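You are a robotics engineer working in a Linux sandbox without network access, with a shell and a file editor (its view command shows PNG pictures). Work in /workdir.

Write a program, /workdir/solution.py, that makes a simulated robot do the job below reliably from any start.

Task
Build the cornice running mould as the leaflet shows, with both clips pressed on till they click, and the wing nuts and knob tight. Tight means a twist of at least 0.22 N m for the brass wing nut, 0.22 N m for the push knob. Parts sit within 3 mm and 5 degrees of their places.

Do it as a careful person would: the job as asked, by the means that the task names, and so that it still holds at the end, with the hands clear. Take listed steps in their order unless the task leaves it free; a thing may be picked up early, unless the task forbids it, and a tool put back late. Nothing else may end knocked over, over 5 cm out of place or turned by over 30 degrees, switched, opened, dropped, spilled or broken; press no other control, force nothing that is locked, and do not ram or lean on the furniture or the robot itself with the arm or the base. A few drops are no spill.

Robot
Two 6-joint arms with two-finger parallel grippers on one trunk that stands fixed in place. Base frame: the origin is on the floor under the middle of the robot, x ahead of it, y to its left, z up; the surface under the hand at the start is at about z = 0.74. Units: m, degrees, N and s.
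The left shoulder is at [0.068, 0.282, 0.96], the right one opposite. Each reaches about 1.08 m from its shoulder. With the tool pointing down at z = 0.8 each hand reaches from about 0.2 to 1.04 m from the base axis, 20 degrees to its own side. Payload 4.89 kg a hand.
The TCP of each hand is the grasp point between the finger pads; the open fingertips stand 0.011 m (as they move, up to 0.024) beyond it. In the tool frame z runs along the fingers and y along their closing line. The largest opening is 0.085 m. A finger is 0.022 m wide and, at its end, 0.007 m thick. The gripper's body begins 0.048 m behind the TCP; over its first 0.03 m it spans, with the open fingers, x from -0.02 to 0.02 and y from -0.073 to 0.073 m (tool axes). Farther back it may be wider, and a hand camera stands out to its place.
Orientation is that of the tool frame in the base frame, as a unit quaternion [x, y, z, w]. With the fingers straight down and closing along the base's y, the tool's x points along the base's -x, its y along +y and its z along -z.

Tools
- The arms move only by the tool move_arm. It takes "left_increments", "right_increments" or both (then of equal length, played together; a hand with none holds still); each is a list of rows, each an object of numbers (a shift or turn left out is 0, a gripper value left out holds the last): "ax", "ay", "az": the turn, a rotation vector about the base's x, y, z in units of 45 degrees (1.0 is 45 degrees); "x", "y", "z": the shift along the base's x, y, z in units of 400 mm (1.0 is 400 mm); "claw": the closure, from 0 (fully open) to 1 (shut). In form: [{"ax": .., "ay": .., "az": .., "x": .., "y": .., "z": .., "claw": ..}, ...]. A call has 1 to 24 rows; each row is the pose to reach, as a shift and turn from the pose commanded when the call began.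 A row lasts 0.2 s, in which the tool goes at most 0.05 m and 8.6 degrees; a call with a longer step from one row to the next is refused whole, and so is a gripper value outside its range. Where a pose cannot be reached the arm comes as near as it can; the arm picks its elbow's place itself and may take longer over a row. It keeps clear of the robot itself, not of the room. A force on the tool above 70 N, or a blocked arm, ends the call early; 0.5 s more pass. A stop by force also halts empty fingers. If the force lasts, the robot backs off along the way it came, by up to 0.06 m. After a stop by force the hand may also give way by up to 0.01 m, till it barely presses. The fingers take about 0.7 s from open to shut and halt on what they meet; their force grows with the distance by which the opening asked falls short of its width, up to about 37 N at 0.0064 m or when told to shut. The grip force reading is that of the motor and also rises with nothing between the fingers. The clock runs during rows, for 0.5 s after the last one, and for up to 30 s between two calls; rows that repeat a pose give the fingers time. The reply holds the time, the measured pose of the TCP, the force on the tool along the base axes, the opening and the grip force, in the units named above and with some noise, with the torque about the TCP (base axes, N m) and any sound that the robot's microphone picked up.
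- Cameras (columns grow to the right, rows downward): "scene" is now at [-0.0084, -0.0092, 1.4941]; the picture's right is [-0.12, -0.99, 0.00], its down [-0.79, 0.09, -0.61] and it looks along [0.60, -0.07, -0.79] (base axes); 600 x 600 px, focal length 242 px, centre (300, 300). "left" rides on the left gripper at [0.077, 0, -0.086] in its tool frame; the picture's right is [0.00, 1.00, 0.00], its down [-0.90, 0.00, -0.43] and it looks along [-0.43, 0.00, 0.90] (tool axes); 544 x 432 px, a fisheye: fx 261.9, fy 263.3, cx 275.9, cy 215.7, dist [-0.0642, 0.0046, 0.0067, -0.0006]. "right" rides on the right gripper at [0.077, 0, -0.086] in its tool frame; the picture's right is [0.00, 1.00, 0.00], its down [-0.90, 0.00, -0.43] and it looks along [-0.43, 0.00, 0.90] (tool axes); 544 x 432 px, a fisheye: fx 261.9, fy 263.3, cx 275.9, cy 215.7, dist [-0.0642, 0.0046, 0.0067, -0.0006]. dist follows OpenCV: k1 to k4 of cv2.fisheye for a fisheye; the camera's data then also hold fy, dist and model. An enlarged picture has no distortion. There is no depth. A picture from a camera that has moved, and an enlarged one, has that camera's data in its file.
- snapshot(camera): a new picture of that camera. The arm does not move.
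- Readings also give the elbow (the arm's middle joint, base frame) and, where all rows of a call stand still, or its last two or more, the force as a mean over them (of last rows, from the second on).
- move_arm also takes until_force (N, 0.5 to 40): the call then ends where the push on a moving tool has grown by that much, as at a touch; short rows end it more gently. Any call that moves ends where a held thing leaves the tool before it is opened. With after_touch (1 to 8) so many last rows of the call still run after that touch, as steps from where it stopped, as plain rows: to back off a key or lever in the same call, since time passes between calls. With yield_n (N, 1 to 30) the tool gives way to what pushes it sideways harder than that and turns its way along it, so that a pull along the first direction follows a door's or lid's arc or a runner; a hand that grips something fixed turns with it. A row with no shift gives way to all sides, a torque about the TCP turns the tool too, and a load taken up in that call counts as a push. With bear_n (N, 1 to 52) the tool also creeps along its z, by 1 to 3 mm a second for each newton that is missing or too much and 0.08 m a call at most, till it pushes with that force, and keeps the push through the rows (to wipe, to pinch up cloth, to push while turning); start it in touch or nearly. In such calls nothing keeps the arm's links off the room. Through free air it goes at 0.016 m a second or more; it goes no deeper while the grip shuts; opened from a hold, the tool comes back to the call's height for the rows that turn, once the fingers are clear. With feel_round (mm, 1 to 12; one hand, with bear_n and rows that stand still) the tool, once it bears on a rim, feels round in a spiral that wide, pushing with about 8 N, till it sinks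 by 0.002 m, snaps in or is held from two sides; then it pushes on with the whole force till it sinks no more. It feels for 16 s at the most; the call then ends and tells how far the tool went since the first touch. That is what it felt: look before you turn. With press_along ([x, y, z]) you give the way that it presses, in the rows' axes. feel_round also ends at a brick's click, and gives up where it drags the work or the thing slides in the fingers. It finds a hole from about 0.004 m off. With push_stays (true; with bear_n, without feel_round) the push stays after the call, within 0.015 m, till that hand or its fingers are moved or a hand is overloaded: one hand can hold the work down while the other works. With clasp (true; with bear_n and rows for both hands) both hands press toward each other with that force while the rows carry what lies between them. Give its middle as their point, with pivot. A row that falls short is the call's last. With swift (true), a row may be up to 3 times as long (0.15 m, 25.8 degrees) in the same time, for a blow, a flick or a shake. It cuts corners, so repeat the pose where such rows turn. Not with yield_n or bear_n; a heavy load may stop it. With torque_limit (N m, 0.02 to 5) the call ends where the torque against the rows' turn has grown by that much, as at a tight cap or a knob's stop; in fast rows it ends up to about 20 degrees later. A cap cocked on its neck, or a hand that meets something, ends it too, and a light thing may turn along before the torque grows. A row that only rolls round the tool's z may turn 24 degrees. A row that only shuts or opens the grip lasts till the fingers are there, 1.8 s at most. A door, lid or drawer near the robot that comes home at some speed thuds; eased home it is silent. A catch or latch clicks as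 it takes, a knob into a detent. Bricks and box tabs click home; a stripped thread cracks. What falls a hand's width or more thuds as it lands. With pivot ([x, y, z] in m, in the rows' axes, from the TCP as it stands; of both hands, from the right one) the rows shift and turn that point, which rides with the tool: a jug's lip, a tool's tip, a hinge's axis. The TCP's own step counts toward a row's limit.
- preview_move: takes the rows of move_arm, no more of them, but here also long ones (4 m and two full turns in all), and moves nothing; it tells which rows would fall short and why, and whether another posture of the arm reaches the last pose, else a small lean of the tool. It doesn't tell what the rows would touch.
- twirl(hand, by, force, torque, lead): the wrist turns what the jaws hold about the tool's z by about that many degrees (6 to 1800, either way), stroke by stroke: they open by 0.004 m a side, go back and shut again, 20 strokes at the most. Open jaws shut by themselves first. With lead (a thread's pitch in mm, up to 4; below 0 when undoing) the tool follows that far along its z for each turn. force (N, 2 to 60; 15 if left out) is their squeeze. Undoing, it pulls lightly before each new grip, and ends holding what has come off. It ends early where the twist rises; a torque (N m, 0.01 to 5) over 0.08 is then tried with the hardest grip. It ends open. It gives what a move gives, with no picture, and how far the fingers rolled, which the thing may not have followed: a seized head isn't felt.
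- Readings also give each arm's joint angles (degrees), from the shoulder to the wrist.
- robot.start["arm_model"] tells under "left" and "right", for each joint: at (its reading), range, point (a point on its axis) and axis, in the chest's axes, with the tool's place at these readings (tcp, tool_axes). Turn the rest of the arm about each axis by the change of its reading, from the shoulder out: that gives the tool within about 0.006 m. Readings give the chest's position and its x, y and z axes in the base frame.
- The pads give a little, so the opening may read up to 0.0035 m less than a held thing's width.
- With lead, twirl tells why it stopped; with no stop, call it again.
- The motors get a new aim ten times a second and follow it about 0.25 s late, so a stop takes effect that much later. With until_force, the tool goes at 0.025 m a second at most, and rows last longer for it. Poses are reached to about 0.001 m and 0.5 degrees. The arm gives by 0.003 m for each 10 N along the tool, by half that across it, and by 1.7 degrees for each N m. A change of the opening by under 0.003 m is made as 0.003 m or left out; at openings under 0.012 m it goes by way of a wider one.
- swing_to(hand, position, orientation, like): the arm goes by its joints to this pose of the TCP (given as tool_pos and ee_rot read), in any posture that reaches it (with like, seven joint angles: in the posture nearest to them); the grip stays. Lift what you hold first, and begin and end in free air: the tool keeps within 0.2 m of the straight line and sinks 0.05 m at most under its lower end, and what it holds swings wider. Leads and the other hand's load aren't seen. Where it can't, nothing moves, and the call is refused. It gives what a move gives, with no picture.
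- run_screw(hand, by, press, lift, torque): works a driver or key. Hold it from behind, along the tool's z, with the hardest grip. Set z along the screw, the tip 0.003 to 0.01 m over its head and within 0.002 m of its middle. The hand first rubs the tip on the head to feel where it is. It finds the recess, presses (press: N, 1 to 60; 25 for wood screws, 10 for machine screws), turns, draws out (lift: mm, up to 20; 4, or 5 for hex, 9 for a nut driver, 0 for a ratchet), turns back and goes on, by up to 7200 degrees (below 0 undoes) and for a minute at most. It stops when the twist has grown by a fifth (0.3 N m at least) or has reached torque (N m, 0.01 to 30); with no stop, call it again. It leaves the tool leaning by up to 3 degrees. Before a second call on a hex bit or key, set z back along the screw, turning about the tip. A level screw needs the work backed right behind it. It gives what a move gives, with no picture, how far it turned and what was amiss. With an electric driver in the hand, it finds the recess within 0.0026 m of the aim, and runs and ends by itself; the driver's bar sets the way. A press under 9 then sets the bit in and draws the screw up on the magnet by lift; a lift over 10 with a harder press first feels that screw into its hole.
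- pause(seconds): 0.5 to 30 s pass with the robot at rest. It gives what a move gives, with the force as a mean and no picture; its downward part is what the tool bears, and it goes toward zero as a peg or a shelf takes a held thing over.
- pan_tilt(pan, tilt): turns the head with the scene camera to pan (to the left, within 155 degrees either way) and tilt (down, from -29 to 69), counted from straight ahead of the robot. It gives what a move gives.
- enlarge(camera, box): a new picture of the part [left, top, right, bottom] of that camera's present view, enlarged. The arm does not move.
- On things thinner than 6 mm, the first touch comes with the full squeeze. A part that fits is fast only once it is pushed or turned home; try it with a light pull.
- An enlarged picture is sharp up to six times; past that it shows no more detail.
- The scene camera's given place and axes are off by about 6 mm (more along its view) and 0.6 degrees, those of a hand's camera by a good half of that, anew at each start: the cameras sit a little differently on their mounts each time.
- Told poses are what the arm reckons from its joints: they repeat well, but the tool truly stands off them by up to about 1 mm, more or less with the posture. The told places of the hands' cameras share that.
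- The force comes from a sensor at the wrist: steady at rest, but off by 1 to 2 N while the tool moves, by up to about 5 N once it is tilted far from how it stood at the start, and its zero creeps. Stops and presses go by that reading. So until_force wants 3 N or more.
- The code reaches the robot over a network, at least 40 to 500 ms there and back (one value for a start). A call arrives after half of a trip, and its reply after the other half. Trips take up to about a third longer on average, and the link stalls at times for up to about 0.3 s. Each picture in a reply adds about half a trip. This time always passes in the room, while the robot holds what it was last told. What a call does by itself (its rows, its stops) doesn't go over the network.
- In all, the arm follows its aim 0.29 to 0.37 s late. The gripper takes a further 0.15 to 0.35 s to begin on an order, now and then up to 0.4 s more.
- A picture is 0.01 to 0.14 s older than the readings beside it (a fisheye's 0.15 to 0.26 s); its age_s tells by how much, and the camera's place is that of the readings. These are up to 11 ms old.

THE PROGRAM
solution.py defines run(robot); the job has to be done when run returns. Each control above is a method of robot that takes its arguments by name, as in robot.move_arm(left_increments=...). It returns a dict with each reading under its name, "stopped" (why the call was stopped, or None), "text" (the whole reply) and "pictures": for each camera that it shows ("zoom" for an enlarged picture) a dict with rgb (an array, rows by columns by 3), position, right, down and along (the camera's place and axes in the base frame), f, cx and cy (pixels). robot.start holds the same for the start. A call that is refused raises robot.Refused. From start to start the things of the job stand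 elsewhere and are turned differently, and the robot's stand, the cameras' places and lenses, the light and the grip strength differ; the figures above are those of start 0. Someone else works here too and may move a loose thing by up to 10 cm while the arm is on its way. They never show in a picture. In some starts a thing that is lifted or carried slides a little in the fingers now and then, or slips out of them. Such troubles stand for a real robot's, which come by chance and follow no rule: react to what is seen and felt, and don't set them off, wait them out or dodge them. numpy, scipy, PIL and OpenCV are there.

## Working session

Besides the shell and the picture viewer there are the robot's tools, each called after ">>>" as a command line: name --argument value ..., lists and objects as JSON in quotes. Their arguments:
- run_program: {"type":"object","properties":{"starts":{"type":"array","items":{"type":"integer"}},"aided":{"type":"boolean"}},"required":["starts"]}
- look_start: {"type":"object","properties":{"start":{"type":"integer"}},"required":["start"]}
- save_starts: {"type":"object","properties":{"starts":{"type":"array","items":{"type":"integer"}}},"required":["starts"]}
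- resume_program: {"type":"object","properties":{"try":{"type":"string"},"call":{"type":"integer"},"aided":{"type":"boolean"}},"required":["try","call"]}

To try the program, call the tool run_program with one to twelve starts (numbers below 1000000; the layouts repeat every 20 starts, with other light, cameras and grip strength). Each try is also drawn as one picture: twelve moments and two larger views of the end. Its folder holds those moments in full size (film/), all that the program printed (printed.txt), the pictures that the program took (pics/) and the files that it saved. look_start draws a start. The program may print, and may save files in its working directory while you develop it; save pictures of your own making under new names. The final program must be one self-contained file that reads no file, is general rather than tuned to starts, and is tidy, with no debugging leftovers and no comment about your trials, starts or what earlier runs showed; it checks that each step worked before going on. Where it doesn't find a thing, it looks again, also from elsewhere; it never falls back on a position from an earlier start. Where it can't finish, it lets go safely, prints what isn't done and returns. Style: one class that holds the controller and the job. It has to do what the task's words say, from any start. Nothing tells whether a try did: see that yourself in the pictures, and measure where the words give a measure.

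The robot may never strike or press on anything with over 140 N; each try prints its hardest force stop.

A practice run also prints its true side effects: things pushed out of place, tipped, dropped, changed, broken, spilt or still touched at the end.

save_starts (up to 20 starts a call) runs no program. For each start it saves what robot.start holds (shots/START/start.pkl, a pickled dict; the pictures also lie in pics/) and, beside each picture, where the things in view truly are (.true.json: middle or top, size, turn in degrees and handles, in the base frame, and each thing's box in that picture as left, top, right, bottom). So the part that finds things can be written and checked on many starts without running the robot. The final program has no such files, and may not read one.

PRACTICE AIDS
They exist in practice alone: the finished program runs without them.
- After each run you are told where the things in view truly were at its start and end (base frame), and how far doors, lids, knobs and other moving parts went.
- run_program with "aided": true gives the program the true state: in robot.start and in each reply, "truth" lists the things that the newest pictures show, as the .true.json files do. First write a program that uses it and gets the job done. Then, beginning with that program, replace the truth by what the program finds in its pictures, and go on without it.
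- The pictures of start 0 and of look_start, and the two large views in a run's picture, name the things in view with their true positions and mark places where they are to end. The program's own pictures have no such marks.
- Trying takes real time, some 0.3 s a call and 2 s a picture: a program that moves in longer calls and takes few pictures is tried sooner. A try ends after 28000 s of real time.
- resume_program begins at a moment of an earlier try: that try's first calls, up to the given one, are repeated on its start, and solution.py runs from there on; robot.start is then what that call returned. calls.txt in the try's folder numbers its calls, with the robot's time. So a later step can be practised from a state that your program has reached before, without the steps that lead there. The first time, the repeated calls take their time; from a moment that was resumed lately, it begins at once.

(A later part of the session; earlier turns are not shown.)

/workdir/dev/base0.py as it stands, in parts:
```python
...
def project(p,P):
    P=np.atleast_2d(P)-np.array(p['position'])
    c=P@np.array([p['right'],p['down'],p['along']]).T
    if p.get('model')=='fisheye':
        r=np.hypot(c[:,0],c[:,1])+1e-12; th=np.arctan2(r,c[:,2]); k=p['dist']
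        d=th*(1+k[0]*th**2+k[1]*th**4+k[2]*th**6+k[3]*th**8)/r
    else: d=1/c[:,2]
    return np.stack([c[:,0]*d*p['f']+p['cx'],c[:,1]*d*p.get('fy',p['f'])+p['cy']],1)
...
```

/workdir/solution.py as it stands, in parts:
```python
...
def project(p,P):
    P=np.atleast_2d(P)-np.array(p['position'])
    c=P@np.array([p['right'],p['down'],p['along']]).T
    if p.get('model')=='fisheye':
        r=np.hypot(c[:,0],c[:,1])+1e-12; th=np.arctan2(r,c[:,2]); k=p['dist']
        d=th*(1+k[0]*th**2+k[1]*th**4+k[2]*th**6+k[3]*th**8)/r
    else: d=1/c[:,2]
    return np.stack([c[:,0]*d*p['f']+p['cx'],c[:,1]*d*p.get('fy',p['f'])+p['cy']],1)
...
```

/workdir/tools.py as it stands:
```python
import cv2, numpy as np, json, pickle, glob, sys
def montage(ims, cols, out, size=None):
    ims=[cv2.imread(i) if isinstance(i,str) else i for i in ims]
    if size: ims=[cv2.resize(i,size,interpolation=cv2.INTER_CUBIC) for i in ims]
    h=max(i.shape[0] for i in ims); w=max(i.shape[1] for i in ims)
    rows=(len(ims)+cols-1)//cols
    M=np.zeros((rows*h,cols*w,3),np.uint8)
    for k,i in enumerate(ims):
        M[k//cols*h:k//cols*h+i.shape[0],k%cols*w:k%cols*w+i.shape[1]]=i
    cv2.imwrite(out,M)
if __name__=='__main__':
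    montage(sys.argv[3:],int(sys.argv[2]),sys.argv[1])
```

>>> run_program --starts '[0]'

```text
start 0: the program ran to its end; ended at 104 s after 68 calls; force stops 0; side effects: none; picture: runs/006_start0/film.png
truly, at the start (base frame, m): mould slipper middle [0.294, 0.014, 0.8], turned 108.0 degrees; cheek block middle [0.273, -0.335, 0.76], turned 43.0 degrees; cheek block middle [0.621, -0.211, 0.76], turned -87.0 degrees; mould stock middle [0.435, 0.21, 0.811], turned -90.0 degrees; zinc cornice profile middle [0.435, 0.27, 0.794], turned -90.0 degrees; packing piece middle [0.37, 0.33, 0.805], turned -90.0 degrees; red pillar middle [0.469, 0.115, 0.751], turned -89.0 degrees; brace middle [0.528, -0.132, 0.745], turned -91.0 degrees; green pillar middle [0.411, -0.312, 0.777], turned 41.0 degrees; brace middle [0.408, 0.037, 0.745], turned -87.0 degrees; saddle clip middle [0.594, 0.039, 0.751], turned -83.0 degrees; saddle clip middle [0.49, 0.066, 0.751], turned -89.0 degrees; brass wing nut middle [0.52, -0.294, 0.75], turned -23.0 degrees; brass wing nut middle [0.497, -0.378, 0.75], turned -128.0 degrees; push knob middle [0.587, -0.036, 0.763], turned 154.0 degrees; running mould leaflet middle [0.764, 0.042, 0.873], turned -87.0 degrees
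truly, at the end (base frame, m): mould slipper middle [0.294, 0.014, 0.8], turned 108.0 degrees; cheek block middle [0.273, -0.335, 0.76], turned 43.0 degrees; cheek block middle [0.621, -0.211, 0.76], turned -87.0 degrees; mould stock middle [0.435, 0.21, 0.811], turned -90.0 degrees; zinc cornice profile middle [0.435, 0.27, 0.794], turned -90.0 degrees; packing piece middle [0.37, 0.33, 0.805], turned -90.0 degrees; red pillar middle [0.469, 0.115, 0.751], turned -89.0 degrees; brace middle [0.528, -0.132, 0.745], turned -91.0 degrees; green pillar middle [0.411, -0.312, 0.777], turned 41.0 degrees; brace middle [0.408, 0.037, 0.745], turned -87.0 degrees; saddle clip middle [0.594, 0.039, 0.751], turned -83.0 degrees; saddle clip middle [0.49, 0.066, 0.751], turned -89.0 degrees; brass wing nut middle [0.52, -0.294, 0.75], turned -23.0 degrees; brass wing nut middle [0.497, -0.378, 0.75], turned -128.0 degrees; push knob middle [0.587, -0.036, 0.763], turned 154.0 degrees; cornice middle [0.47, -0.51, 0.757], turned -6.0 degrees
STOP stopped in row 11 (left hand): the force on the tool changed by as much as was asked; the commanded pose now lies on the row's line, as far along as the tool got
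touch 1.0 0.0 [0.3199, -0.2103, 0.764] [-0.4, 0.1, 0.7] [0.3199, -0.2103, 0.764] [0.1, -0.1, -0.2]
[0.3 0.  0. ] [ 0.7 -0.2 -0.3] [0. 0. 0.] 72.0 [-0.9, -0.4, -0.3]
[0.3 0.  0. ] [ 0.4 -0.2 -0.2] [0. 0. 0.] 73.1 [-0.3, -0.5, -0.6]
[0.3 0.  0. ] [ 0.1 -0.2 -0.3] [0. 0. 0.] 74.3 [-0.5, -0.3, -0.5]
[0.3 0.  0. ] [ 0.7  0.3 -0.1] [0. 0. 0.] 75.4 [0.4, -0.7, -0.3]
[-0.3  0.   0. ] [ 0.9  0.2 -0.1] [0. 0. 0.] 76.6 [0.0, -1.1, -0.4]
[-0.3  0.   0. ] [ 0.2  0.3 -0.2] [0. 0. 0.] 77.8 [0.5, -1.1, 0.1]
[-0.3  0.   0. ] [ 0.5  0.3 -0.1] [0. 0. 0.] 78.9 [0.7, -1.1, 0.2]
[-0.3  0.   0. ] [ 0.8  0.3 -0.2] [0. 0. 0.] 80.0 [0.6, -0.8, 0.4]
[0.  0.3 0. ] [ 0.8  0.  -0.1] [0. 0. 0.] 81.2 [0.6, -0.9, 0.2]
[0.  0.3 0. ] [ 0.8 -0.3 -0.2] [0. 0. 0.] 82.3 [0.5, -1.0, -0.2]
[0.  0.3 0. ] [ 0.8 -0.6 -0.1] [0. 0. 0.] 83.5 [0.4, -0.7, -0.1]
[0.  0.3 0. ] [ 0.9  0.2 -0.1] [0. 0. 0.] 84.6 [0.3, -0.7, 0.1]
[ 0.  -0.3  0. ] [ 0.9  0.5 -0.2] [0. 0. 0.] 85.8 [0.1, -0.8, 0.1]
[ 0.  -0.3  0. ] [ 0.6 -0.3 -0.1] [0. 0. 0.] 86.9 [0.5, -0.2, -0.2]
[ 0.  -0.3  0. ] [ 0.6 -0.  -0.1] [0. 0. 0.] 88.1 [0.3, 0.0, -0.4]
[ 0.  -0.3  0. ] [ 0.6  0.3 -0.1] [0. 0. 0.] 89.2 [0.3, 0.0, -0.6]
[  0.   0. -10.] [1.  0.3 0.3] [0. 0. 0.] 90.4 [0.3, -0.1, -0.2]
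[  0.   0. -10.] [-0.2  0.4 -0.3] [0. 0. 0.] 91.6 [0.6, -0.2, -0.7]
[  0.   0. -10.] [0.3 0.3 0.6] [0. 0. 0.] 92.8 [-0.1, 0.5, -0.2]
[ 0.  0. 10.] [ 0.   0.4 -0.4] [0. 0. 0.] 93.9 [0.1, -0.5, -0.8]
[ 0.  0. 10.] [0.4 0.1 0.1] [0. 0. 0.] 95.0 [0.3, 0.1, -0.7]
[ 0.  0. 10.] [0.2 0.2 0.3] [0. 0. 0.] 96.2 [0.0, 0.0, -0.7]
[0. 0. 0.] [0.3 0.1 0.2] [0. 0. 0.] 97.3 [0.1, 0.2, -0.5]
[0. 0. 0.] [0.3 0.2 0.3] [0. 0. 0.] 98.5 [-0.1, -0.1, -0.6]
[30.  0.  0.] [ 0.3 -0.3 -0.2] [0. 0. 0.] 99.7 [-0.4, -0.2, -0.8]
[-30.   0.   0.] [ 0.4 -0.1  0.2] [ 0.   -0.11 -0.  ] 100.8 [-0.4, 0.3, -0.5]
[ 0. 30.  0.] [ 0.6  0.5 -0.4] [-0.11 -0.    0.  ] 102.0 [-0.5, 0.0, -0.7]
[  0. -30.   0.] [ 0.4  0.  -0.2] [ 0.11  0.   -0.  ] 103.1 [0.1, 0.5, -0.7]
{'stopped': None, 'text': "left hand would fall short: row 1 (row 1: the arm would meet the robot's body; short by 0.063 m and 0.0 degrees; another posture of the arm reaches the last pose)", 'left hand would fall short': "row 1 (row 1: the arm would meet the robot's body; short by 0.063 m and 0.0 degrees; another posture of the arm reaches the last pose)", 'pictures': {}}
```

```bash
cd /workdir; grep -E "^(claw|touch)" runs/006_start0/printed.txt; python3 - <<'EOF'
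import sys; sys.path.insert(0,'dev')
from base0 import *
from tools import *
log=pickle.load(open('runs/006_start0/log.pkl','rb'))
out=[]
Z=[r['pictures']['zoom'] for t,r in log if t=='grip']
for k,z in enumerate(Z):
    if k==0: xs=np.arange(-0.12,0.08,0.0004); zs=np.arange(0.17,-0.03,-0.0004); st=25
    else: xs=np.arange(-0.08,0.08,0.00032); zs=np.arange(0.13,-0.03,-0.00032); st=31.25
    X,ZZ=np.meshgrid(xs,zs); P=np.stack([X+0.4545,np.full_like(X,0.15),ZZ+1.004],-1).reshape(-1,3)
    uv=project(z,P).reshape(*X.shape,2).astype('f')
    M=cv2.remap(z['rgb'],uv[...,0],uv[...,1],cv2.INTER_CUBIC)
    M=np.ascontiguousarray((255*(M[...,::-1]/255)**0.5).astype('u1'))
    for i in np.arange(0,len(xs),st).astype(int): M[::4,i]=(0,255,0); cv2.putText(M,str(round(xs[i]*100)),(i,12),0,0.4,(255,255,255))
    for i in np.arange(0,len(zs),st).astype(int): M[i,::4]=(0,255,0); cv2.putText(M,str(round(zs[i]*100)),(0,i),0,0.4,(255,255,255))
    out.append(M)
montage(out,3,'tmp/a.png')
EOF
```

```text
claw 0 0.0853 12.0
claw 0.25 0.0644 14.5
claw 0.5 0.0424 17.0
claw 0.75 0.0211 19.7
claw 1.0 0.0 22.2
touch 0 0.0853 [0.3198, -0.2099, 0.751] [0.2, 0.5, 0.3] [0.3198, -0.2099, 0.7511] [-0.1, 0.4, 0.1]
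touch 0.25 0.064 [0.32, -0.2103, 0.7578] [0.1, -0.2, 0.6] [0.32, -0.2103, 0.7578] [-0.1, 0.1, 0.4]
touch 0.5 0.0433 [0.3202, -0.2099, 0.7622] [0.5, -0.1, -0.1] [0.3202, -0.2099, 0.7622] [0.4, -0.6, -0.5]
touch 0.75 0.0211 [0.3202, -0.2097, 0.7644] [0.1, 0.8, 0.3] [0.3202, -0.2097, 0.7644] [0.1, 0.7, -0.1]
touch 1.0 0.0 [0.3199, -0.2103, 0.764] [-0.4, 0.1, 0.7] [0.3199, -0.2103, 0.764] [0.1, -0.1, -0.2]
```

View /workdir/tmp/a.png

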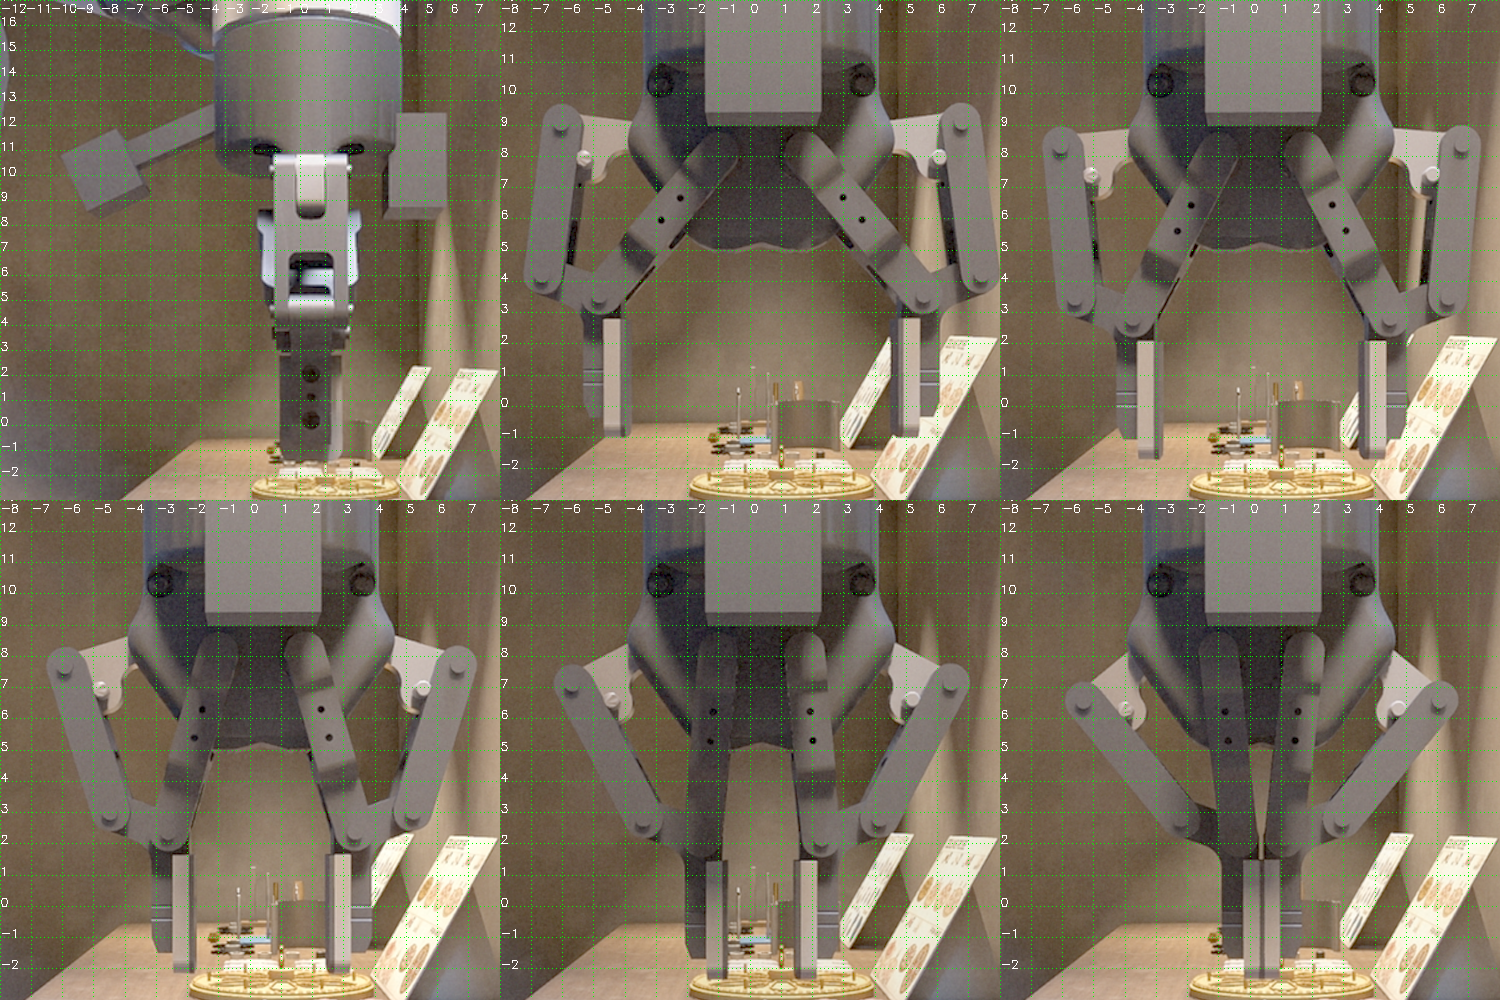

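```bash
cd /workdir
mkdir -p src; cat > src/a_geometry.py <<'EOF'
"""Builds the cornice running mould with two arms, guided by the hands' cameras and by touch.

Lengths are in millimetres and angles in degrees; a pose is a 4 x 4 matrix. The mould's frame
lies on the bench under the middle of the slipper: x runs to the green stud, y along the stock.
"""
import itertools
from types import SimpleNamespace

import cv2
import numpy as np
from scipy import ndimage
from scipy.spatial import ConvexHull
from scipy.spatial.transform import Rotation

X, Y, Z = np.eye(3)
BENCH = 740.0
HANDS = ("left", "right")


# ---------------------------------------------------------------------------- poses

def shift(x=0.0, y=0.0, z=0.0):
    pose = np.eye(4)
    pose[:3, 3] = x, y, z
    return pose


def turn(axis, angle=1.0):
    pose = np.eye(4)
    pose[:3, :3] = cv2.Rodrigues(np.radians(angle) * np.asarray(axis, float))[0]
    return pose


def on_bench(x, y, yaw=0.0):
    return shift(x, y, BENCH) @ turn(Z, yaw)


def inverse(pose):
    return np.linalg.inv(pose)


def apply(pose, points):
    return np.asarray(points, float) @ pose[:3, :3].T + pose[:3, 3]


def turn_between(start, end):
    """The rotation vector, in the base's axes, that takes one pose's axes to another's."""
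    return Rotation.from_matrix(end[:3, :3] @ start[:3, :3].T).as_rotvec(degrees=True)


def heading(vector):
    return np.degrees(np.arctan2(vector[1], vector[0]))


def lean(pose):
    """The angle between a pose's z and the upright."""
    return np.degrees(np.arccos(np.clip(pose[2, 2], -1, 1)))


def length(vectors):
    return np.linalg.norm(vectors, axis=-1)


def unit(vectors):
    return vectors / (length(vectors)[..., None] + 1e-12)


def wrap(angle):
    return (angle + 180.0) % 360.0 - 180.0


DOWN = turn(Y, 180)


# ---------------------------------------------------------------------------- shapes

def box(xs, ys, zs):
    return np.array(list(itertools.product(xs, ys, zs)), float)


def lathe(profile, x=0.0, y=0.0, sides=24):
    """The corners of a round solid with a profile of (radius, height) pairs."""
    angles = np.arange(sides) * 2 * np.pi / sides
    return np.array([(x + r * np.cos(a), y + r * np.sin(a), z)
                     for r, z in profile for a in angles])


def sheet(thickness, outline):
    """The corners of an upright plate with an outline of (y, z) pairs."""
    return np.array([(x, y, z) for x in (-thickness / 2, thickness / 2) for y, z in outline])


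def edge_samples(a, b, normal_1, normal_2, spacing):
    """Rows of (point, direction, normal, normal) along the edge from a to b."""
    count = max(1, int(round(length(b - a) / spacing)))
    return [(a + (b - a) * (i + 0.5) / count, unit(b - a), normal_1, normal_2)
            for i in range(count)]


def circle(radius, x, y, z, normal=Z):
    """Edge samples of a level rim or painted ring."""
    angles = np.linspace(0, 2 * np.pi, int(12 + 2 * radius), endpoint=False)
    return [((x + radius * np.cos(a), y + radius * np.sin(a), z), (-np.sin(a), np.cos(a), 0),
             normal, normal) for a in angles]


def bore(radius, x, y, height):
    return circle(radius, x, y, height) + circle(radius, x, y, 0, -Z)


def shape(solids, marks=(), spacing=2.5):
    """A union of convex solids, each given by its corners, with the edges that may show."""
    hulls = [ConvexHull(corners) for corners in solids]
    planes = [np.unique(hull.equations.round(5), axis=0) for hull in hulls]
    rows = []
    for i, hull in enumerate(hulls):
        samples = []
        for face, neighbours in enumerate(hull.neighbors):
            for k, other in enumerate(neighbours):
                normals = hull.equations[[face, other], :3]
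                if face < other and normals[0] @ normals[1] < 0.9999:
                    a, b = hull.points[np.delete(hull.simplices[face], k)]
                    samples += edge_samples(a, b, *normals, spacing)
        samples = np.array(samples)
        for faces in planes[:i] + planes[i + 1:]:
            samples = samples[(samples[:, 0] @ faces[:, :3].T + faces[:, 3]).max(1) > 0.01]
        rows += list(samples)
    edges = np.array(rows + list(marks), float)
    fold = (edges[:, 2] * edges[:, 3]).sum(1)
    corners = np.vstack(solids)
    middle = (corners.min(0) + corners.max(0)) / 2
    return SimpleNamespace(solids=solids, planes=planes, edges=edges, corners=corners,
                           sharp=(fold < 0.8) | (fold > 0.9999), middle=middle,
                           radius=length(corners - middle).max())


def gap_to(form, pose, points):
    """About how far each point lies outside a shape (below zero inside it)."""
    local = apply(inverse(pose), points)
    return np.min([(local @ faces[:, :3].T + faces[:, 3]).max(1) for faces in form.planes], 0)


def hidden(points, eye, things, margin=-0.1):
    """Which points are covered, as seen from the eye, by any of the (shape, pose) things."""
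    covered = np.zeros(len(points), bool)
    for form, pose in things:
        into = inverse(pose)
        start, origin = apply(into, points), apply(into, eye)
        near = length(np.cross(unit(start - origin), form.middle - origin)) < form.radius + 5
        for faces in form.planes if near.any() else ():
            out = start[near] @ faces[:, :3].T + faces[:, 3] - margin
            rate = (origin - start[near]) @ faces[:, :3].T + 1e-9
            enter = np.where(rate < 0, -out / rate, 0).max(1)
            leave = np.where(rate > 0, -out / rate, 1).min(1)
            covered[near] |= enter < leave
    return covered
EOF
cat > src/c_vision.py <<'EOF'


# ---------------------------------------------------------------------------- cameras

def make_view(picture, camera):
    """A picture with its lens and its camera's pose (x right, y down, z along the view)."""
    told = np.eye(4)
    axes = np.array([picture["right"], picture["down"], picture["along"]], float).T
    told[:3, :3] = Rotation.from_matrix(axes).as_matrix()
    told[:3, 3] = 1000 * np.array(picture["position"], float)
    focal = np.array([picture["f"], picture.get("fy", picture["f"])], float)
    return SimpleNamespace(
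        camera=camera, told=told, pose=told, focal=focal, covers=[], cache={},
        centre=np.array([picture["cx"], picture["cy"]], float) - PIXEL_CENTRE,
        fisheye=picture["dist"] if picture.get("model") == "fisheye" else None,
        rgb=cv2.GaussianBlur(np.asarray(picture["rgb"], np.float32), (0, 0), 0.6))


PIXEL_CENTRE = 0.5


def distort(view, angle):
    return angle * (1 + sum(k * angle ** (2 * i + 2) for i, k in enumerate(view.fisheye)))


def project(view, points):
    local = (np.asarray(points, float) - view.pose[:3, 3]) @ view.pose[:3, :3]
    if view.fisheye is None:
        scale = 1 / np.maximum(local[..., 2], 1e-3)
    else:
        aside = length(local[..., :2]) + 1e-9
        scale = distort(view, np.minimum(np.arctan2(aside, local[..., 2]), 1.6)) / aside
    return local[..., :2] * scale[..., None] * view.focal + view.centre


def camera_rays(view, pixels):
    """The unit rays through some pixels, in the camera's axes."""
    flat = (np.asarray(pixels, float) - view.centre) / view.focal
    depth = np.ones(flat.shape[:-1])
    if view.fisheye is not None:
        angles = np.linspace(0, 1.6, 800)
        angle = np.interp(length(flat), distort(view, angles), angles)
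        flat, depth = unit(flat) * np.sin(angle)[..., None], np.cos(angle)
    return unit(np.concatenate([flat, np.asarray(depth)[..., None]], -1))


def at_height(view, pixels, height):
    """Where the rays through some pixels meet a level plane."""
    rays = camera_rays(view, pixels) @ view.pose[:3, :3].T
    reach = (height - view.pose[2, 3]) / np.minimum(rays[..., 2], -1e-3)
    return view.pose[:3, 3] + rays * reach[..., None]


def in_picture(view, pixels, border=4):
    size = np.array(view.rgb.shape[1::-1])
    inside = ((pixels > border) & (pixels < size - 1 - border)).all(-1)
    if view.fisheye is not None:
        inside &= length((pixels - view.centre) / view.focal) < 0.97
    return inside


def sample(image, pixels, mode=cv2.INTER_LINEAR):
    """The image's values at an array of pixels."""
    grid = np.asarray(pixels, np.float32).reshape(len(pixels), -1, 2)
    values = cv2.remap(image, grid, None, mode, borderMode=cv2.BORDER_REPLICATE)
    return values.reshape(pixels.shape[:-1] + image.shape[2:])


# ---------------------------------------------------------------------------- fitting edges

def visible_edges(view, form, pose, others=()):
    """The edge samples of a shape that show in a view, in the shape's own frame."""
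    eye = view.pose[:3, 3]
    sight = unit(apply(inverse(pose), eye) - form.edges[:, 0])
    facing = np.einsum("nkj,nj->nk", form.edges[:, 2:], sight)
    outline = (facing[:, 0] > 0) != (facing[:, 1] > 0)
    edges = form.edges[outline | (form.sharp & (facing.min(1) > 0.12))]
    points = apply(pose, edges[:, 0])
    shown = in_picture(view, project(view, points))
    shown &= ~hidden(points, eye, [(form, pose), *others])
    shown &= ~hidden(points, eye, view.covers, margin=1.5)
    return edges[shown, :2]


def edge_lines(view, pose, edges):
    """The pixel, direction and normal of each edge sample in the picture."""
    pixels = project(view, apply(pose, edges[:, 0]))
    along = unit(project(view, apply(pose, edges[:, 0] + 0.1 * edges[:, 1])) - pixels)
    return pixels, along, along[:, ::-1] * (1, -1)


def seek_edges(view, pose, edges, reach):
    """Looks for each edge within reach (pixels) across it.

    Gives the plane through the camera and the edge found, how far off it lay and how clear it is.
    """
    pixels, along, across = edge_lines(view, pose, edges)
    steps = np.arange(-np.ceil(reach) - 2, np.ceil(reach) + 2.1, 0.5)
    line = pixels[:, None] + steps[:, None] * across[:, None]
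    profile = sum(sample(view.rgb, line + k * along[:, None], cv2.INTER_CUBIC)
                  for k in (-1.5, 0, 1.5)) / 3
    slope = length(profile[:, 2:] - profile[:, :-2])
    contrast = (slope / (3 + 0.06 * length(profile[:, 1:-1])))[:, 1:-1]
    before, here, after = slope[:, :-2], slope[:, 1:-1], slope[:, 2:]
    clarity = np.where((here > before) & (here >= after), contrast ** 2 / (0.5 + contrast ** 2), 0)
    best = (clarity * np.exp(-0.5 * (steps[2:-2] / reach) ** 2)).argmax(1)
    pick = np.arange(len(best)), best
    bend = np.minimum(before[pick] - 2 * here[pick] + after[pick], -1e-6)
    offset = steps[2:-2][best] + np.clip(0.25 * (before[pick] - after[pick]) / bend, -0.25, 0.25)
    found = pixels + offset[:, None] * across
    planes = unit(np.cross(camera_rays(view, found - along), camera_rays(view, found + along)))
    return planes, offset, clarity[pick]


def nudge(frame, step):
    """The motion by a step (shift, then rotation vector) given in a frame."""
    return frame @ shift(*step[:3]) @ turn(step[3:]) @ inverse(frame)


def leverage(frame, points, normals):
    """How far points move along their normals for each unit of a step in a frame."""
    arms = np.cross(points - frame[:3, 3], normals)
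    return np.hstack([normals @ frame[:3, :3], np.radians(arms @ frame[:3, :3])])


def fit(views, pieces, pose, play, others=(), reach=4.0, frame=None, mount_play=None):
    """Moves a rigid group of (shape, place) pieces till its edges lie on those in the views.

    play tells how far the group may be off along and about the axes of the frame (level, at
    its middle, if left out). With mount_play, the camera's place on its mount is fitted too.
    Gives the pose, the share of the edges that were found and the mount's correction.
    """
    if frame is None:
        frame = shift(*apply(pose @ pieces[0][1], pieces[0][0].middle))
    scale = np.concatenate([play, np.zeros(6) if mount_play is None else mount_play])
    state, start, mount, support, count = np.zeros(12), pose, np.eye(4), 0.0, 0
    for stage, share in enumerate((1, 1, 0.6, 0.4, 0.25, 0, 0)):
        if stage in (0, 3):
            placed = [(form, pose @ place) for form, place in pieces] + list(others)
            shown = [(view, place, visible_edges(moved_view(view, mount), form, pose @ place,
                                                 placed[:i] + placed[i + 1:]))
                     for view in views for i, (form, place) in enumerate(pieces)]
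        normal, pull, support, count = np.eye(12), -state.copy(), 0.0, 0
        for view, place, edges in shown:
            if len(edges) == 0:
                continue
            view = moved_view(view, mount)
            points = apply(pose @ place, edges[:, 0])
            density = view.focal[0] / length(points - view.pose[:3, 3])
            grain = max(1.0, view.focal[0] / 600)
            span = max(1.5 * grain, share * reach * np.median(density))
            planes, offset, clarity = seek_edges(view, pose @ place, edges, span)
            normals = planes @ view.pose[:3, :3].T * density[:, None]
            miss = ((points - view.pose[:3, 3]) * normals).sum(1)
            rates = scale * np.hstack([leverage(frame, points, normals),
                                       -leverage(view.pose, points, normals)])
            weight = clarity / (1 + (offset / (0.45 * span)) ** 2) ** 2 / span ** 2
            normal += rates.T @ (rates * weight[:, None])
            pull -= rates.T @ (weight * miss)
            support += (clarity * np.exp(-0.5 * (offset / grain) ** 2)).sum()
            count += len(edges)
        state += np.linalg.solve(normal, pull)
        pose = nudge(frame, (state * scale)[:6]) @ start
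        mount = nudge(np.eye(4), (state * scale)[6:])
    doubt = (np.sqrt(np.diag(np.linalg.inv(normal))) * scale)[:6]
    return SimpleNamespace(pose=pose, mount=mount, support=support / max(count, 1), count=count,
                           doubt=doubt)


def moved_view(view, mount):
    return SimpleNamespace(**{**vars(view), "pose": view.pose @ mount})
EOF
cat > dev/t1.py <<'EOF'
import pickle,time,sys
exec(open('src/a_geometry.py').read()); exec(open('src/c_vision.py').read())
np.set_printoptions(precision=2,suppress=True,linewidth=150)
log=pickle.load(open('runs/005_start0/log.pkl','rb'))
board=shape([box((-140,140),(-37.5,37.5),(0,20))],circle(18,-115,0,20.1)+circle(18,115,0,20.1),4)
dowel=shape([lathe([(4,20),(4,47),(2.5,50)])],spacing=3)
stud=shape([lathe([(3.8,20),(3.8,119),(2.5,121)])],spacing=4)
pieces=[(board,np.eye(4))]+[(dowel,shift(x,y)) for x in (-21.2,32.7) for y in (-20,20)]+[(stud,shift(x)) for x in(-115,115)]
for PIXEL_CENTRE in (0.5,0):
  ZZ=[make_view(r['pictures']['zoom'],'right') for t,r in log if t=='sl']
  S=[make_view(r['pictures']['right'],'right') for t,r in log if t=='snap'][-7:]
  for nm,V in (('fish',S),('zoom',ZZ)):
   for zp in (0,5):
    t=time.time()
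    r=fit(V,pieces,on_bench(294,14,108),[3,3,zp,0,0,1],mount_play=[3,3,4,.4,.4,.4],reach=6)
    V2=[moved_view(v,r.mount) for v in V]
    r2=fit(V2,pieces,r.pose,[3,3,zp,0,0,1],mount_play=[3,3,4,.4,.4,.4],reach=2); m=r.mount@r2.mount
    print(PIXEL_CENTRE,nm,r2.pose[:3,3],round(heading(r2.pose[:,0]),2),m[:3,3],turn_between(np.eye(4),m),round(r2.support,3),r2.count,round(time.time()-t,1))
   V2=[moved_view(v,m) for v in V]
   if PIXEL_CENTRE:
    k=len(V)//7
    for i in range(7):
        q=fit(V2[i*k:i*k+k],pieces,r2.pose,[3,3,3,0,0,1],reach=2); print('  view',i,q.pose[:3,3]-r2.pose[:3,3],turn_between(r2.pose,q.pose)[2].round(2),round(q.support,2))
    for i,(f,p) in enumerate(pieces):
        q=fit(V2,[(f,p)],r2.pose,[3,3,0,0,0,0],reach=1.5,others=[(g,r2.pose@h) for j,(g,h) in enumerate(pieces) if j!=i]); print('  piece',(inverse(r2.pose)@q.pose@p)[:3,3],round(q.support,2))
    if nm=='zoom':
        ims=[]
        for v in (V2[9],V2[15],V2[16],V2[1]):
            im=cv2.resize(v.rgb[...,::-1].astype('u1'),None,fx=1.5,fy=1.5)
            for f,p in pieces:
                e=visible_edges(v,f,r2.pose@p,[(g,r2.pose@h) for g,h in pieces])
                for u in (project(v,apply(r2.pose@p,e[:,0]))+.5)*1.5-.5: cv2.circle(im,tuple(np.round(u).astype(int)),1,(0,255,0),-1)
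            ims.append(im[100:700])
        sys.path.insert(0,'.'); from tools import montage; montage(ims,2,'tmp/a.png')
        pickle.dump(m,open('tmp/mount0_right.pkl','wb'))
EOF
python3 dev/t1.py
```

```text
0.5 fish [293.89  13.83 740.  ] 107.92 [-0.27  1.17  0.56] [ 0.23  0.02 -0.1 ] 0.251 5014 0.6
0.5 fish [293.86  13.79 736.35] 107.76 [ 0.4  -0.    3.74] [ 0.4  -0.13 -0.04] 0.257 5015 0.5
  view 0 [ 0.62  0.27 -0.09] -0.14 0.27
  view 1 [ 0.1  -0.54 -0.05] 0.36 0.23
  view 2 [-0.12  0.4  -0.3 ] 0.15 0.27
  view 3 [-0.61 -0.35 -0.35] -0.18 0.26
  view 4 [-0.62  0.57 -0.64] 0.26 0.25
  view 5 [-0.21  0.06  0.4 ] -0.1 0.38
  view 6 [ 0.37 -0.88 -1.35] 0.35 0.2
  piece [-0.13 -0.46  0.  ] 0.21
  piece [-21.08 -20.     0.  ] 0.29
  piece [-21.13  19.99   0.  ] 0.29
  piece [ 32.39 -19.18   0.  ] 0.3
  piece [31.7  20.52  0.  ] 0.33
  piece [-114.84    0.17    0.  ] 0.29
  piece [115.37   0.18   0.  ] 0.36
0.5 zoom [294.08  13.76 740.  ] 107.73 [ 0.09 -0.09  0.75] [ 0.09 -0.14 -0.03] 0.165 5591 1.0
0.5 zoom [293.89  13.63 735.69] 107.94 [ 0.45 -0.72  4.82] [ 0.28 -0.19 -0.01] 0.179 5536 0.9
  view 0 [ 0.35 -0.14  0.93] 0.02 0.24
  view 1 [-0.42  0.36 -0.76] 0.07 0.16
  view 2 [0.19 0.15 0.55] 0.17 0.2
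  view 3 [ 0.25 -0.03 -0.14] 0.34 0.15
  view 4 [-0.06  0.05 -0.39] 0.01 0.18
  view 5 [-0.32  0.02  0.36] -0.16 0.27
  view 6 [ 0.35 -0.61 -0.83] 0.15 0.11
  piece [-0.06 -0.07  0.  ] 0.12
  piece [-21.12 -20.27   0.  ] 0.21
  piece [-21.48  20.26   0.  ] 0.2
  piece [ 32.73 -19.75   0.  ] 0.24
  piece [32.59 19.73  0.  ] 0.23
  piece [-115.16    0.29    0.  ] 0.2
  piece [115.03   0.07   0.  ] 0.27
0 fish [293.67  13.83 740.  ] 107.76 [0.81 3.07 0.73] [ 0.76 -0.15 -0.04] 0.261 4965 0.5
0 fish [293.74  13.65 733.91] 108.05 [0.82 1.16 5.7 ] [ 0.94 -0.15 -0.15] 0.286 4968 0.5
0 zoom [294.1   13.83 740.  ] 107.51 [ 0.58 -0.22  0.91] [ 0.08 -0.22  0.14] 0.167 5593 0.9
0 zoom [293.95  13.68 736.  ] 108.09 [ 0.4  -0.31  4.68] [ 0.33 -0.17 -0.13] 0.178 5538 0.9
```

View /workdir/tmp/a.png

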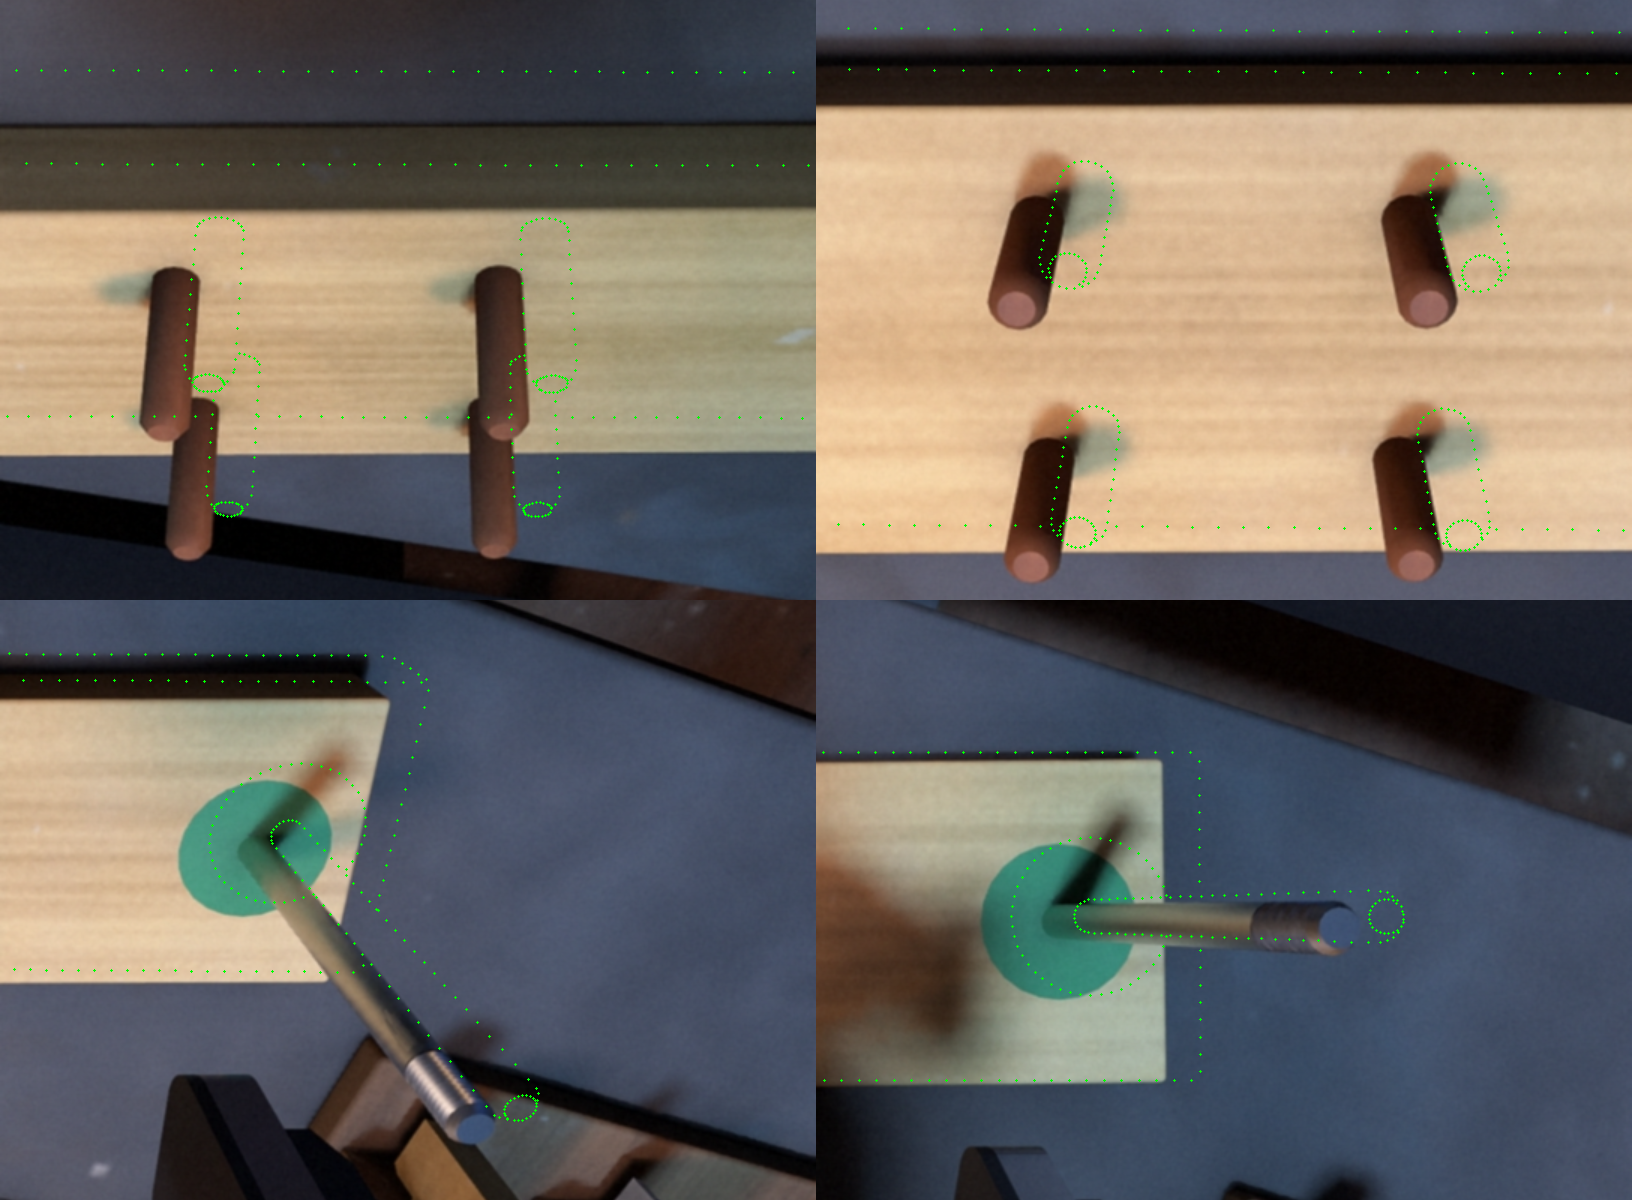

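```bash
cd /workdir; python3 - <<'EOF'
s=open('src/c_vision.py').read()
s=s.replace('''def seek_edges(view, pose, edges, reach):
    """Looks for each edge within reach (pixels) across it.

    Gives the plane through the camera and the edge found, how far off it lay and how clear it is.
    """
    pixels, along, across = edge_lines(view, pose, edges)
''','''def edge_maps(view):
    """For each of twelve directions, how clearly an edge with that normal shows at each pixel."""
    if "edges" not in view.cache:
        smooth = cv2.GaussianBlur(view.rgb, (0, 0), 0.6)
        dx, dy = (cv2.Sobel(smooth, cv2.CV_32F, *order, scale=1 / 8) for order in ((1, 0), (0, 1)))
        xx, yy, xy = (dx * dx).sum(2), (dy * dy).sum(2), (dx * dy).sum(2)
        power = np.hypot(xx - yy, 2 * xy) / (3 + 0.06 * length(smooth)) ** 2
        clarity = power / (0.4 + 0.5 * power + 0.5 * cv2.dilate(power, np.ones((3, 3))))
        angle = np.arctan2(2 * xy, xx - yy)
        view.cache["edges"] = np.array([
            255 * clarity * np.maximum(0, np.cos(angle - k * np.pi / 6)) ** 2 for k in range(12)
        ]).astype(np.uint8)
    return view.cache["edges"]


def slide(maps, layers, pixels, radius):
    """The mean of the maps' layers under a set of pixels, for each shift up to the radius."""
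    total = np.zeros((2 * radius + 1, 2 * radius + 1), np.float32)
    for layer, (u, v) in zip(layers, np.round(pixels).astype(int).tolist()):
        left, top = max(0, radius - u), max(0, radius - v)
        window = maps[layer, v - radius + top:v + radius + 1, u - radius + left:u + radius + 1]
        total[top:top + window.shape[0], left:left + window.shape[1]] += window
    return total / (255 * len(pixels))


def edge_scores(view, pixels, across, radius):
    layers = np.round(np.arctan2(across[:, 1], across[:, 0]) * 12 / np.pi).astype(int) % 12
    return slide(edge_maps(view), layers, pixels, radius)


def peak(scores):
    """The shift with the best score, and that score."""
    row, column = np.unravel_index(scores.argmax(), scores.shape)
    return np.array([column, row]) - len(scores) // 2, scores[row, column]


def best_shift(view, lines, radius):
    """The shift of the picture that lays some edge lines best on its edges."""
    pixels, _, across = (np.vstack(column) for column in zip(*lines))
    rows, columns = np.mgrid[-radius:radius + 1, -radius:radius + 1]
    nearness = 1 - 0.15 * (rows ** 2 + columns ** 2) / radius ** 2
    scores = cv2.GaussianBlur(edge_scores(view, pixels, across, radius), (0, 0), 0.8)
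    return peak(scores * nearness)[0]


def seek_edges(view, pixels, along, across, reach):
    """Looks for each edge within reach (pixels) across it.

    Gives the plane through the camera and the edge found, how far off it lay and how clear it is.
    """
''')
a=s.index('def fit(views'); b=s.index('def moved_view')
s=s[:a]+'''def fit(views, pieces, pose, play, others=(), reach=4.0, frame=None, mount_play=(0,) * 6):
    """Moves a rigid group of (shape, place) pieces till its edges lie on those in the views.

    play tells how far the group may be off along and about the axes of the frame (level, at
    its middle, if left out). With mount_play, the camera's place on its mount is fitted too.
    Gives the pose, the mount's correction, and the number of edge samples and their share found.
    """
    if frame is None:
        frame = shift(*apply(pose @ pieces[0][1], pieces[0][0].middle))
    scale = np.concatenate([play, mount_play])
    state, start, mount = np.zeros(12), pose, np.eye(4)
    for stage, width in enumerate((3, 3, 2.5, 2, 1.5, 1.5)):
        normal, pull, support, count = np.eye(12), -state, 0.0, 0
        moved = [moved_view(view, mount) for view in views]
        placed = [(form, pose @ place) for form, place in pieces]
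        if stage in (0, 2):
            shown = [[visible_edges(view, *piece, placed[:i] + placed[i + 1:] + list(others))
                      for i, piece in enumerate(placed)] for view in moved]
        for view, groups in zip(moved, shown):
            groups = [(at, edges) for (_, at), edges in zip(placed, groups) if len(edges)]
            if not groups:
                continue
            points = np.vstack([apply(at, edges[:, 0]) for at, edges in groups])
            lines = [edge_lines(view, *group) for group in groups]
            pixels, along, across = (np.vstack(column) for column in zip(*lines))
            density = view.focal[0] / length(points - view.pose[:3, 3])
            grain = max(1.0, 0.25 * np.median(density))
            if stage == 0:
                pixels = pixels + best_shift(view, lines, int(reach * np.median(density)) + 1)
            span = width * grain
            planes, offset, clarity = seek_edges(view, pixels, along, across, span)
            normals = planes @ view.pose[:3, :3].T * density[:, None]
            miss = ((points - view.pose[:3, 3]) * normals).sum(1)
            rates = scale * np.hstack([leverage(frame, points, normals),
                                       -leverage(view.pose, points, normals)])
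            weight = clarity ** 2 / (1 + (offset / (0.5 * span)) ** 2) ** 2 / span ** 2
            normal += rates.T @ (rates * weight[:, None])
            pull -= rates.T @ (weight * miss)
            support += (clarity * np.exp(-0.5 * (offset / grain) ** 2)).sum()
            count += len(points)
        state = state + np.linalg.solve(normal, pull)
        pose = nudge(frame, (state * scale)[:6]) @ start
        mount = nudge(np.eye(4), (state * scale)[6:])
    doubt = (np.sqrt(np.diag(np.linalg.inv(normal))) * scale)[:6]
    return SimpleNamespace(pose=pose, mount=mount, support=support / max(count, 1), count=count,
                           doubt=doubt)


'''+s[b:]
open('src/c_vision.py','w').write(s)
EOF
sed -i 's/reach=6/reach=14/; s/\[3,3,4,.4,.4,.4\]/[5,5,6,.6,.6,.6]/g' dev/t1.py; python3 dev/t1.py
```

```text
0.5 fish [293.17  13.62 740.  ] 107.98 [ 5.41 -4.01 -1.36] [0.25 0.25 0.47] 0.78 5059 0.5
0.5 fish [293.23  13.63 740.81] 107.92 [ 5.34 -4.28 -2.03] [0.13 0.26 0.51] 0.784 5056 0.4
  view 0 [-0.05  0.12  0.24] 0.04 0.75
  view 1 [-0.01  0.07 -0.38] -0.06 0.82
  view 2 [0.04 0.05 0.1 ] -0.03 0.78
  view 3 [0.18 0.37 0.25] -0.06 0.75
  view 4 [-0.36  0.63 -1.51] 0.01 0.76
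  view 5 [-0.03 -0.18  0.17] 0.06 0.82
  view 6 [ 0.22 -0.22 -0.19] -0.01 0.83
  piece [ 0.   -0.02  0.  ] 0.88
  piece [-21.35 -20.05   0.  ] 0.8
  piece [-21.44  20.13   0.  ] 0.79
  piece [ 32.81 -19.97   0.  ] 0.78
  piece [32.8  20.02  0.  ] 0.82
  piece [-115.23    0.03    0.  ] 0.58
  piece [115.6   -0.02   0.  ] 0.67
0.5 zoom [293.25  13.59 740.  ] 107.82 [ 5.8  -4.17 -1.16] [0.23 0.15 0.61] 0.607 5700 1.2
0.5 zoom [293.34  13.65 741.43] 107.86 [ 5.86 -4.15 -2.49] [0.14 0.12 0.57] 0.645 5705 0.6
  view 0 [0.01 0.07 0.13] 0.03 0.65
  view 1 [-0.03  0.1  -0.17] -0.0 0.74
  view 2 [0.06 0.01 0.12] -0.04 0.62
  view 3 [0.59 0.56 0.71] -0.14 0.61
  view 4 [-0.09  0.1  -0.36] -0.02 0.78
  view 5 [-0.28 -0.31  0.39] 0.02 0.65
  view 6 [0.1  0.12 0.44] 0.03 0.69
  piece [0.1  0.03 0.  ] 0.66
  piece [-21.4  -20.03   0.  ] 0.77
  piece [-21.47  20.02   0.  ] 0.75
  piece [ 32.79 -20.01   0.  ] 0.77
  piece [32.77 20.02  0.  ] 0.77
  piece [-115.15    0.04    0.  ] 0.45
  piece [115.33  -0.01   0.  ] 0.54
0 fish [293.17  13.62 740.  ] 107.98 [ 5.44 -3.94 -1.35] [0.15 0.36 0.46] 0.78 5061 0.5
0 fish [293.23  13.63 740.78] 107.94 [ 5.39 -4.2  -2.  ] [0.04 0.36 0.49] 0.783 5057 0.4
0 zoom [293.24  13.59 740.  ] 107.81 [ 5.79 -4.14 -1.15] [0.21 0.17 0.62] 0.607 5702 1.2
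0 zoom [293.34  13.65 741.41] 107.85 [ 5.85 -4.15 -2.48] [0.11 0.15 0.57] 0.643 5703 0.6
```

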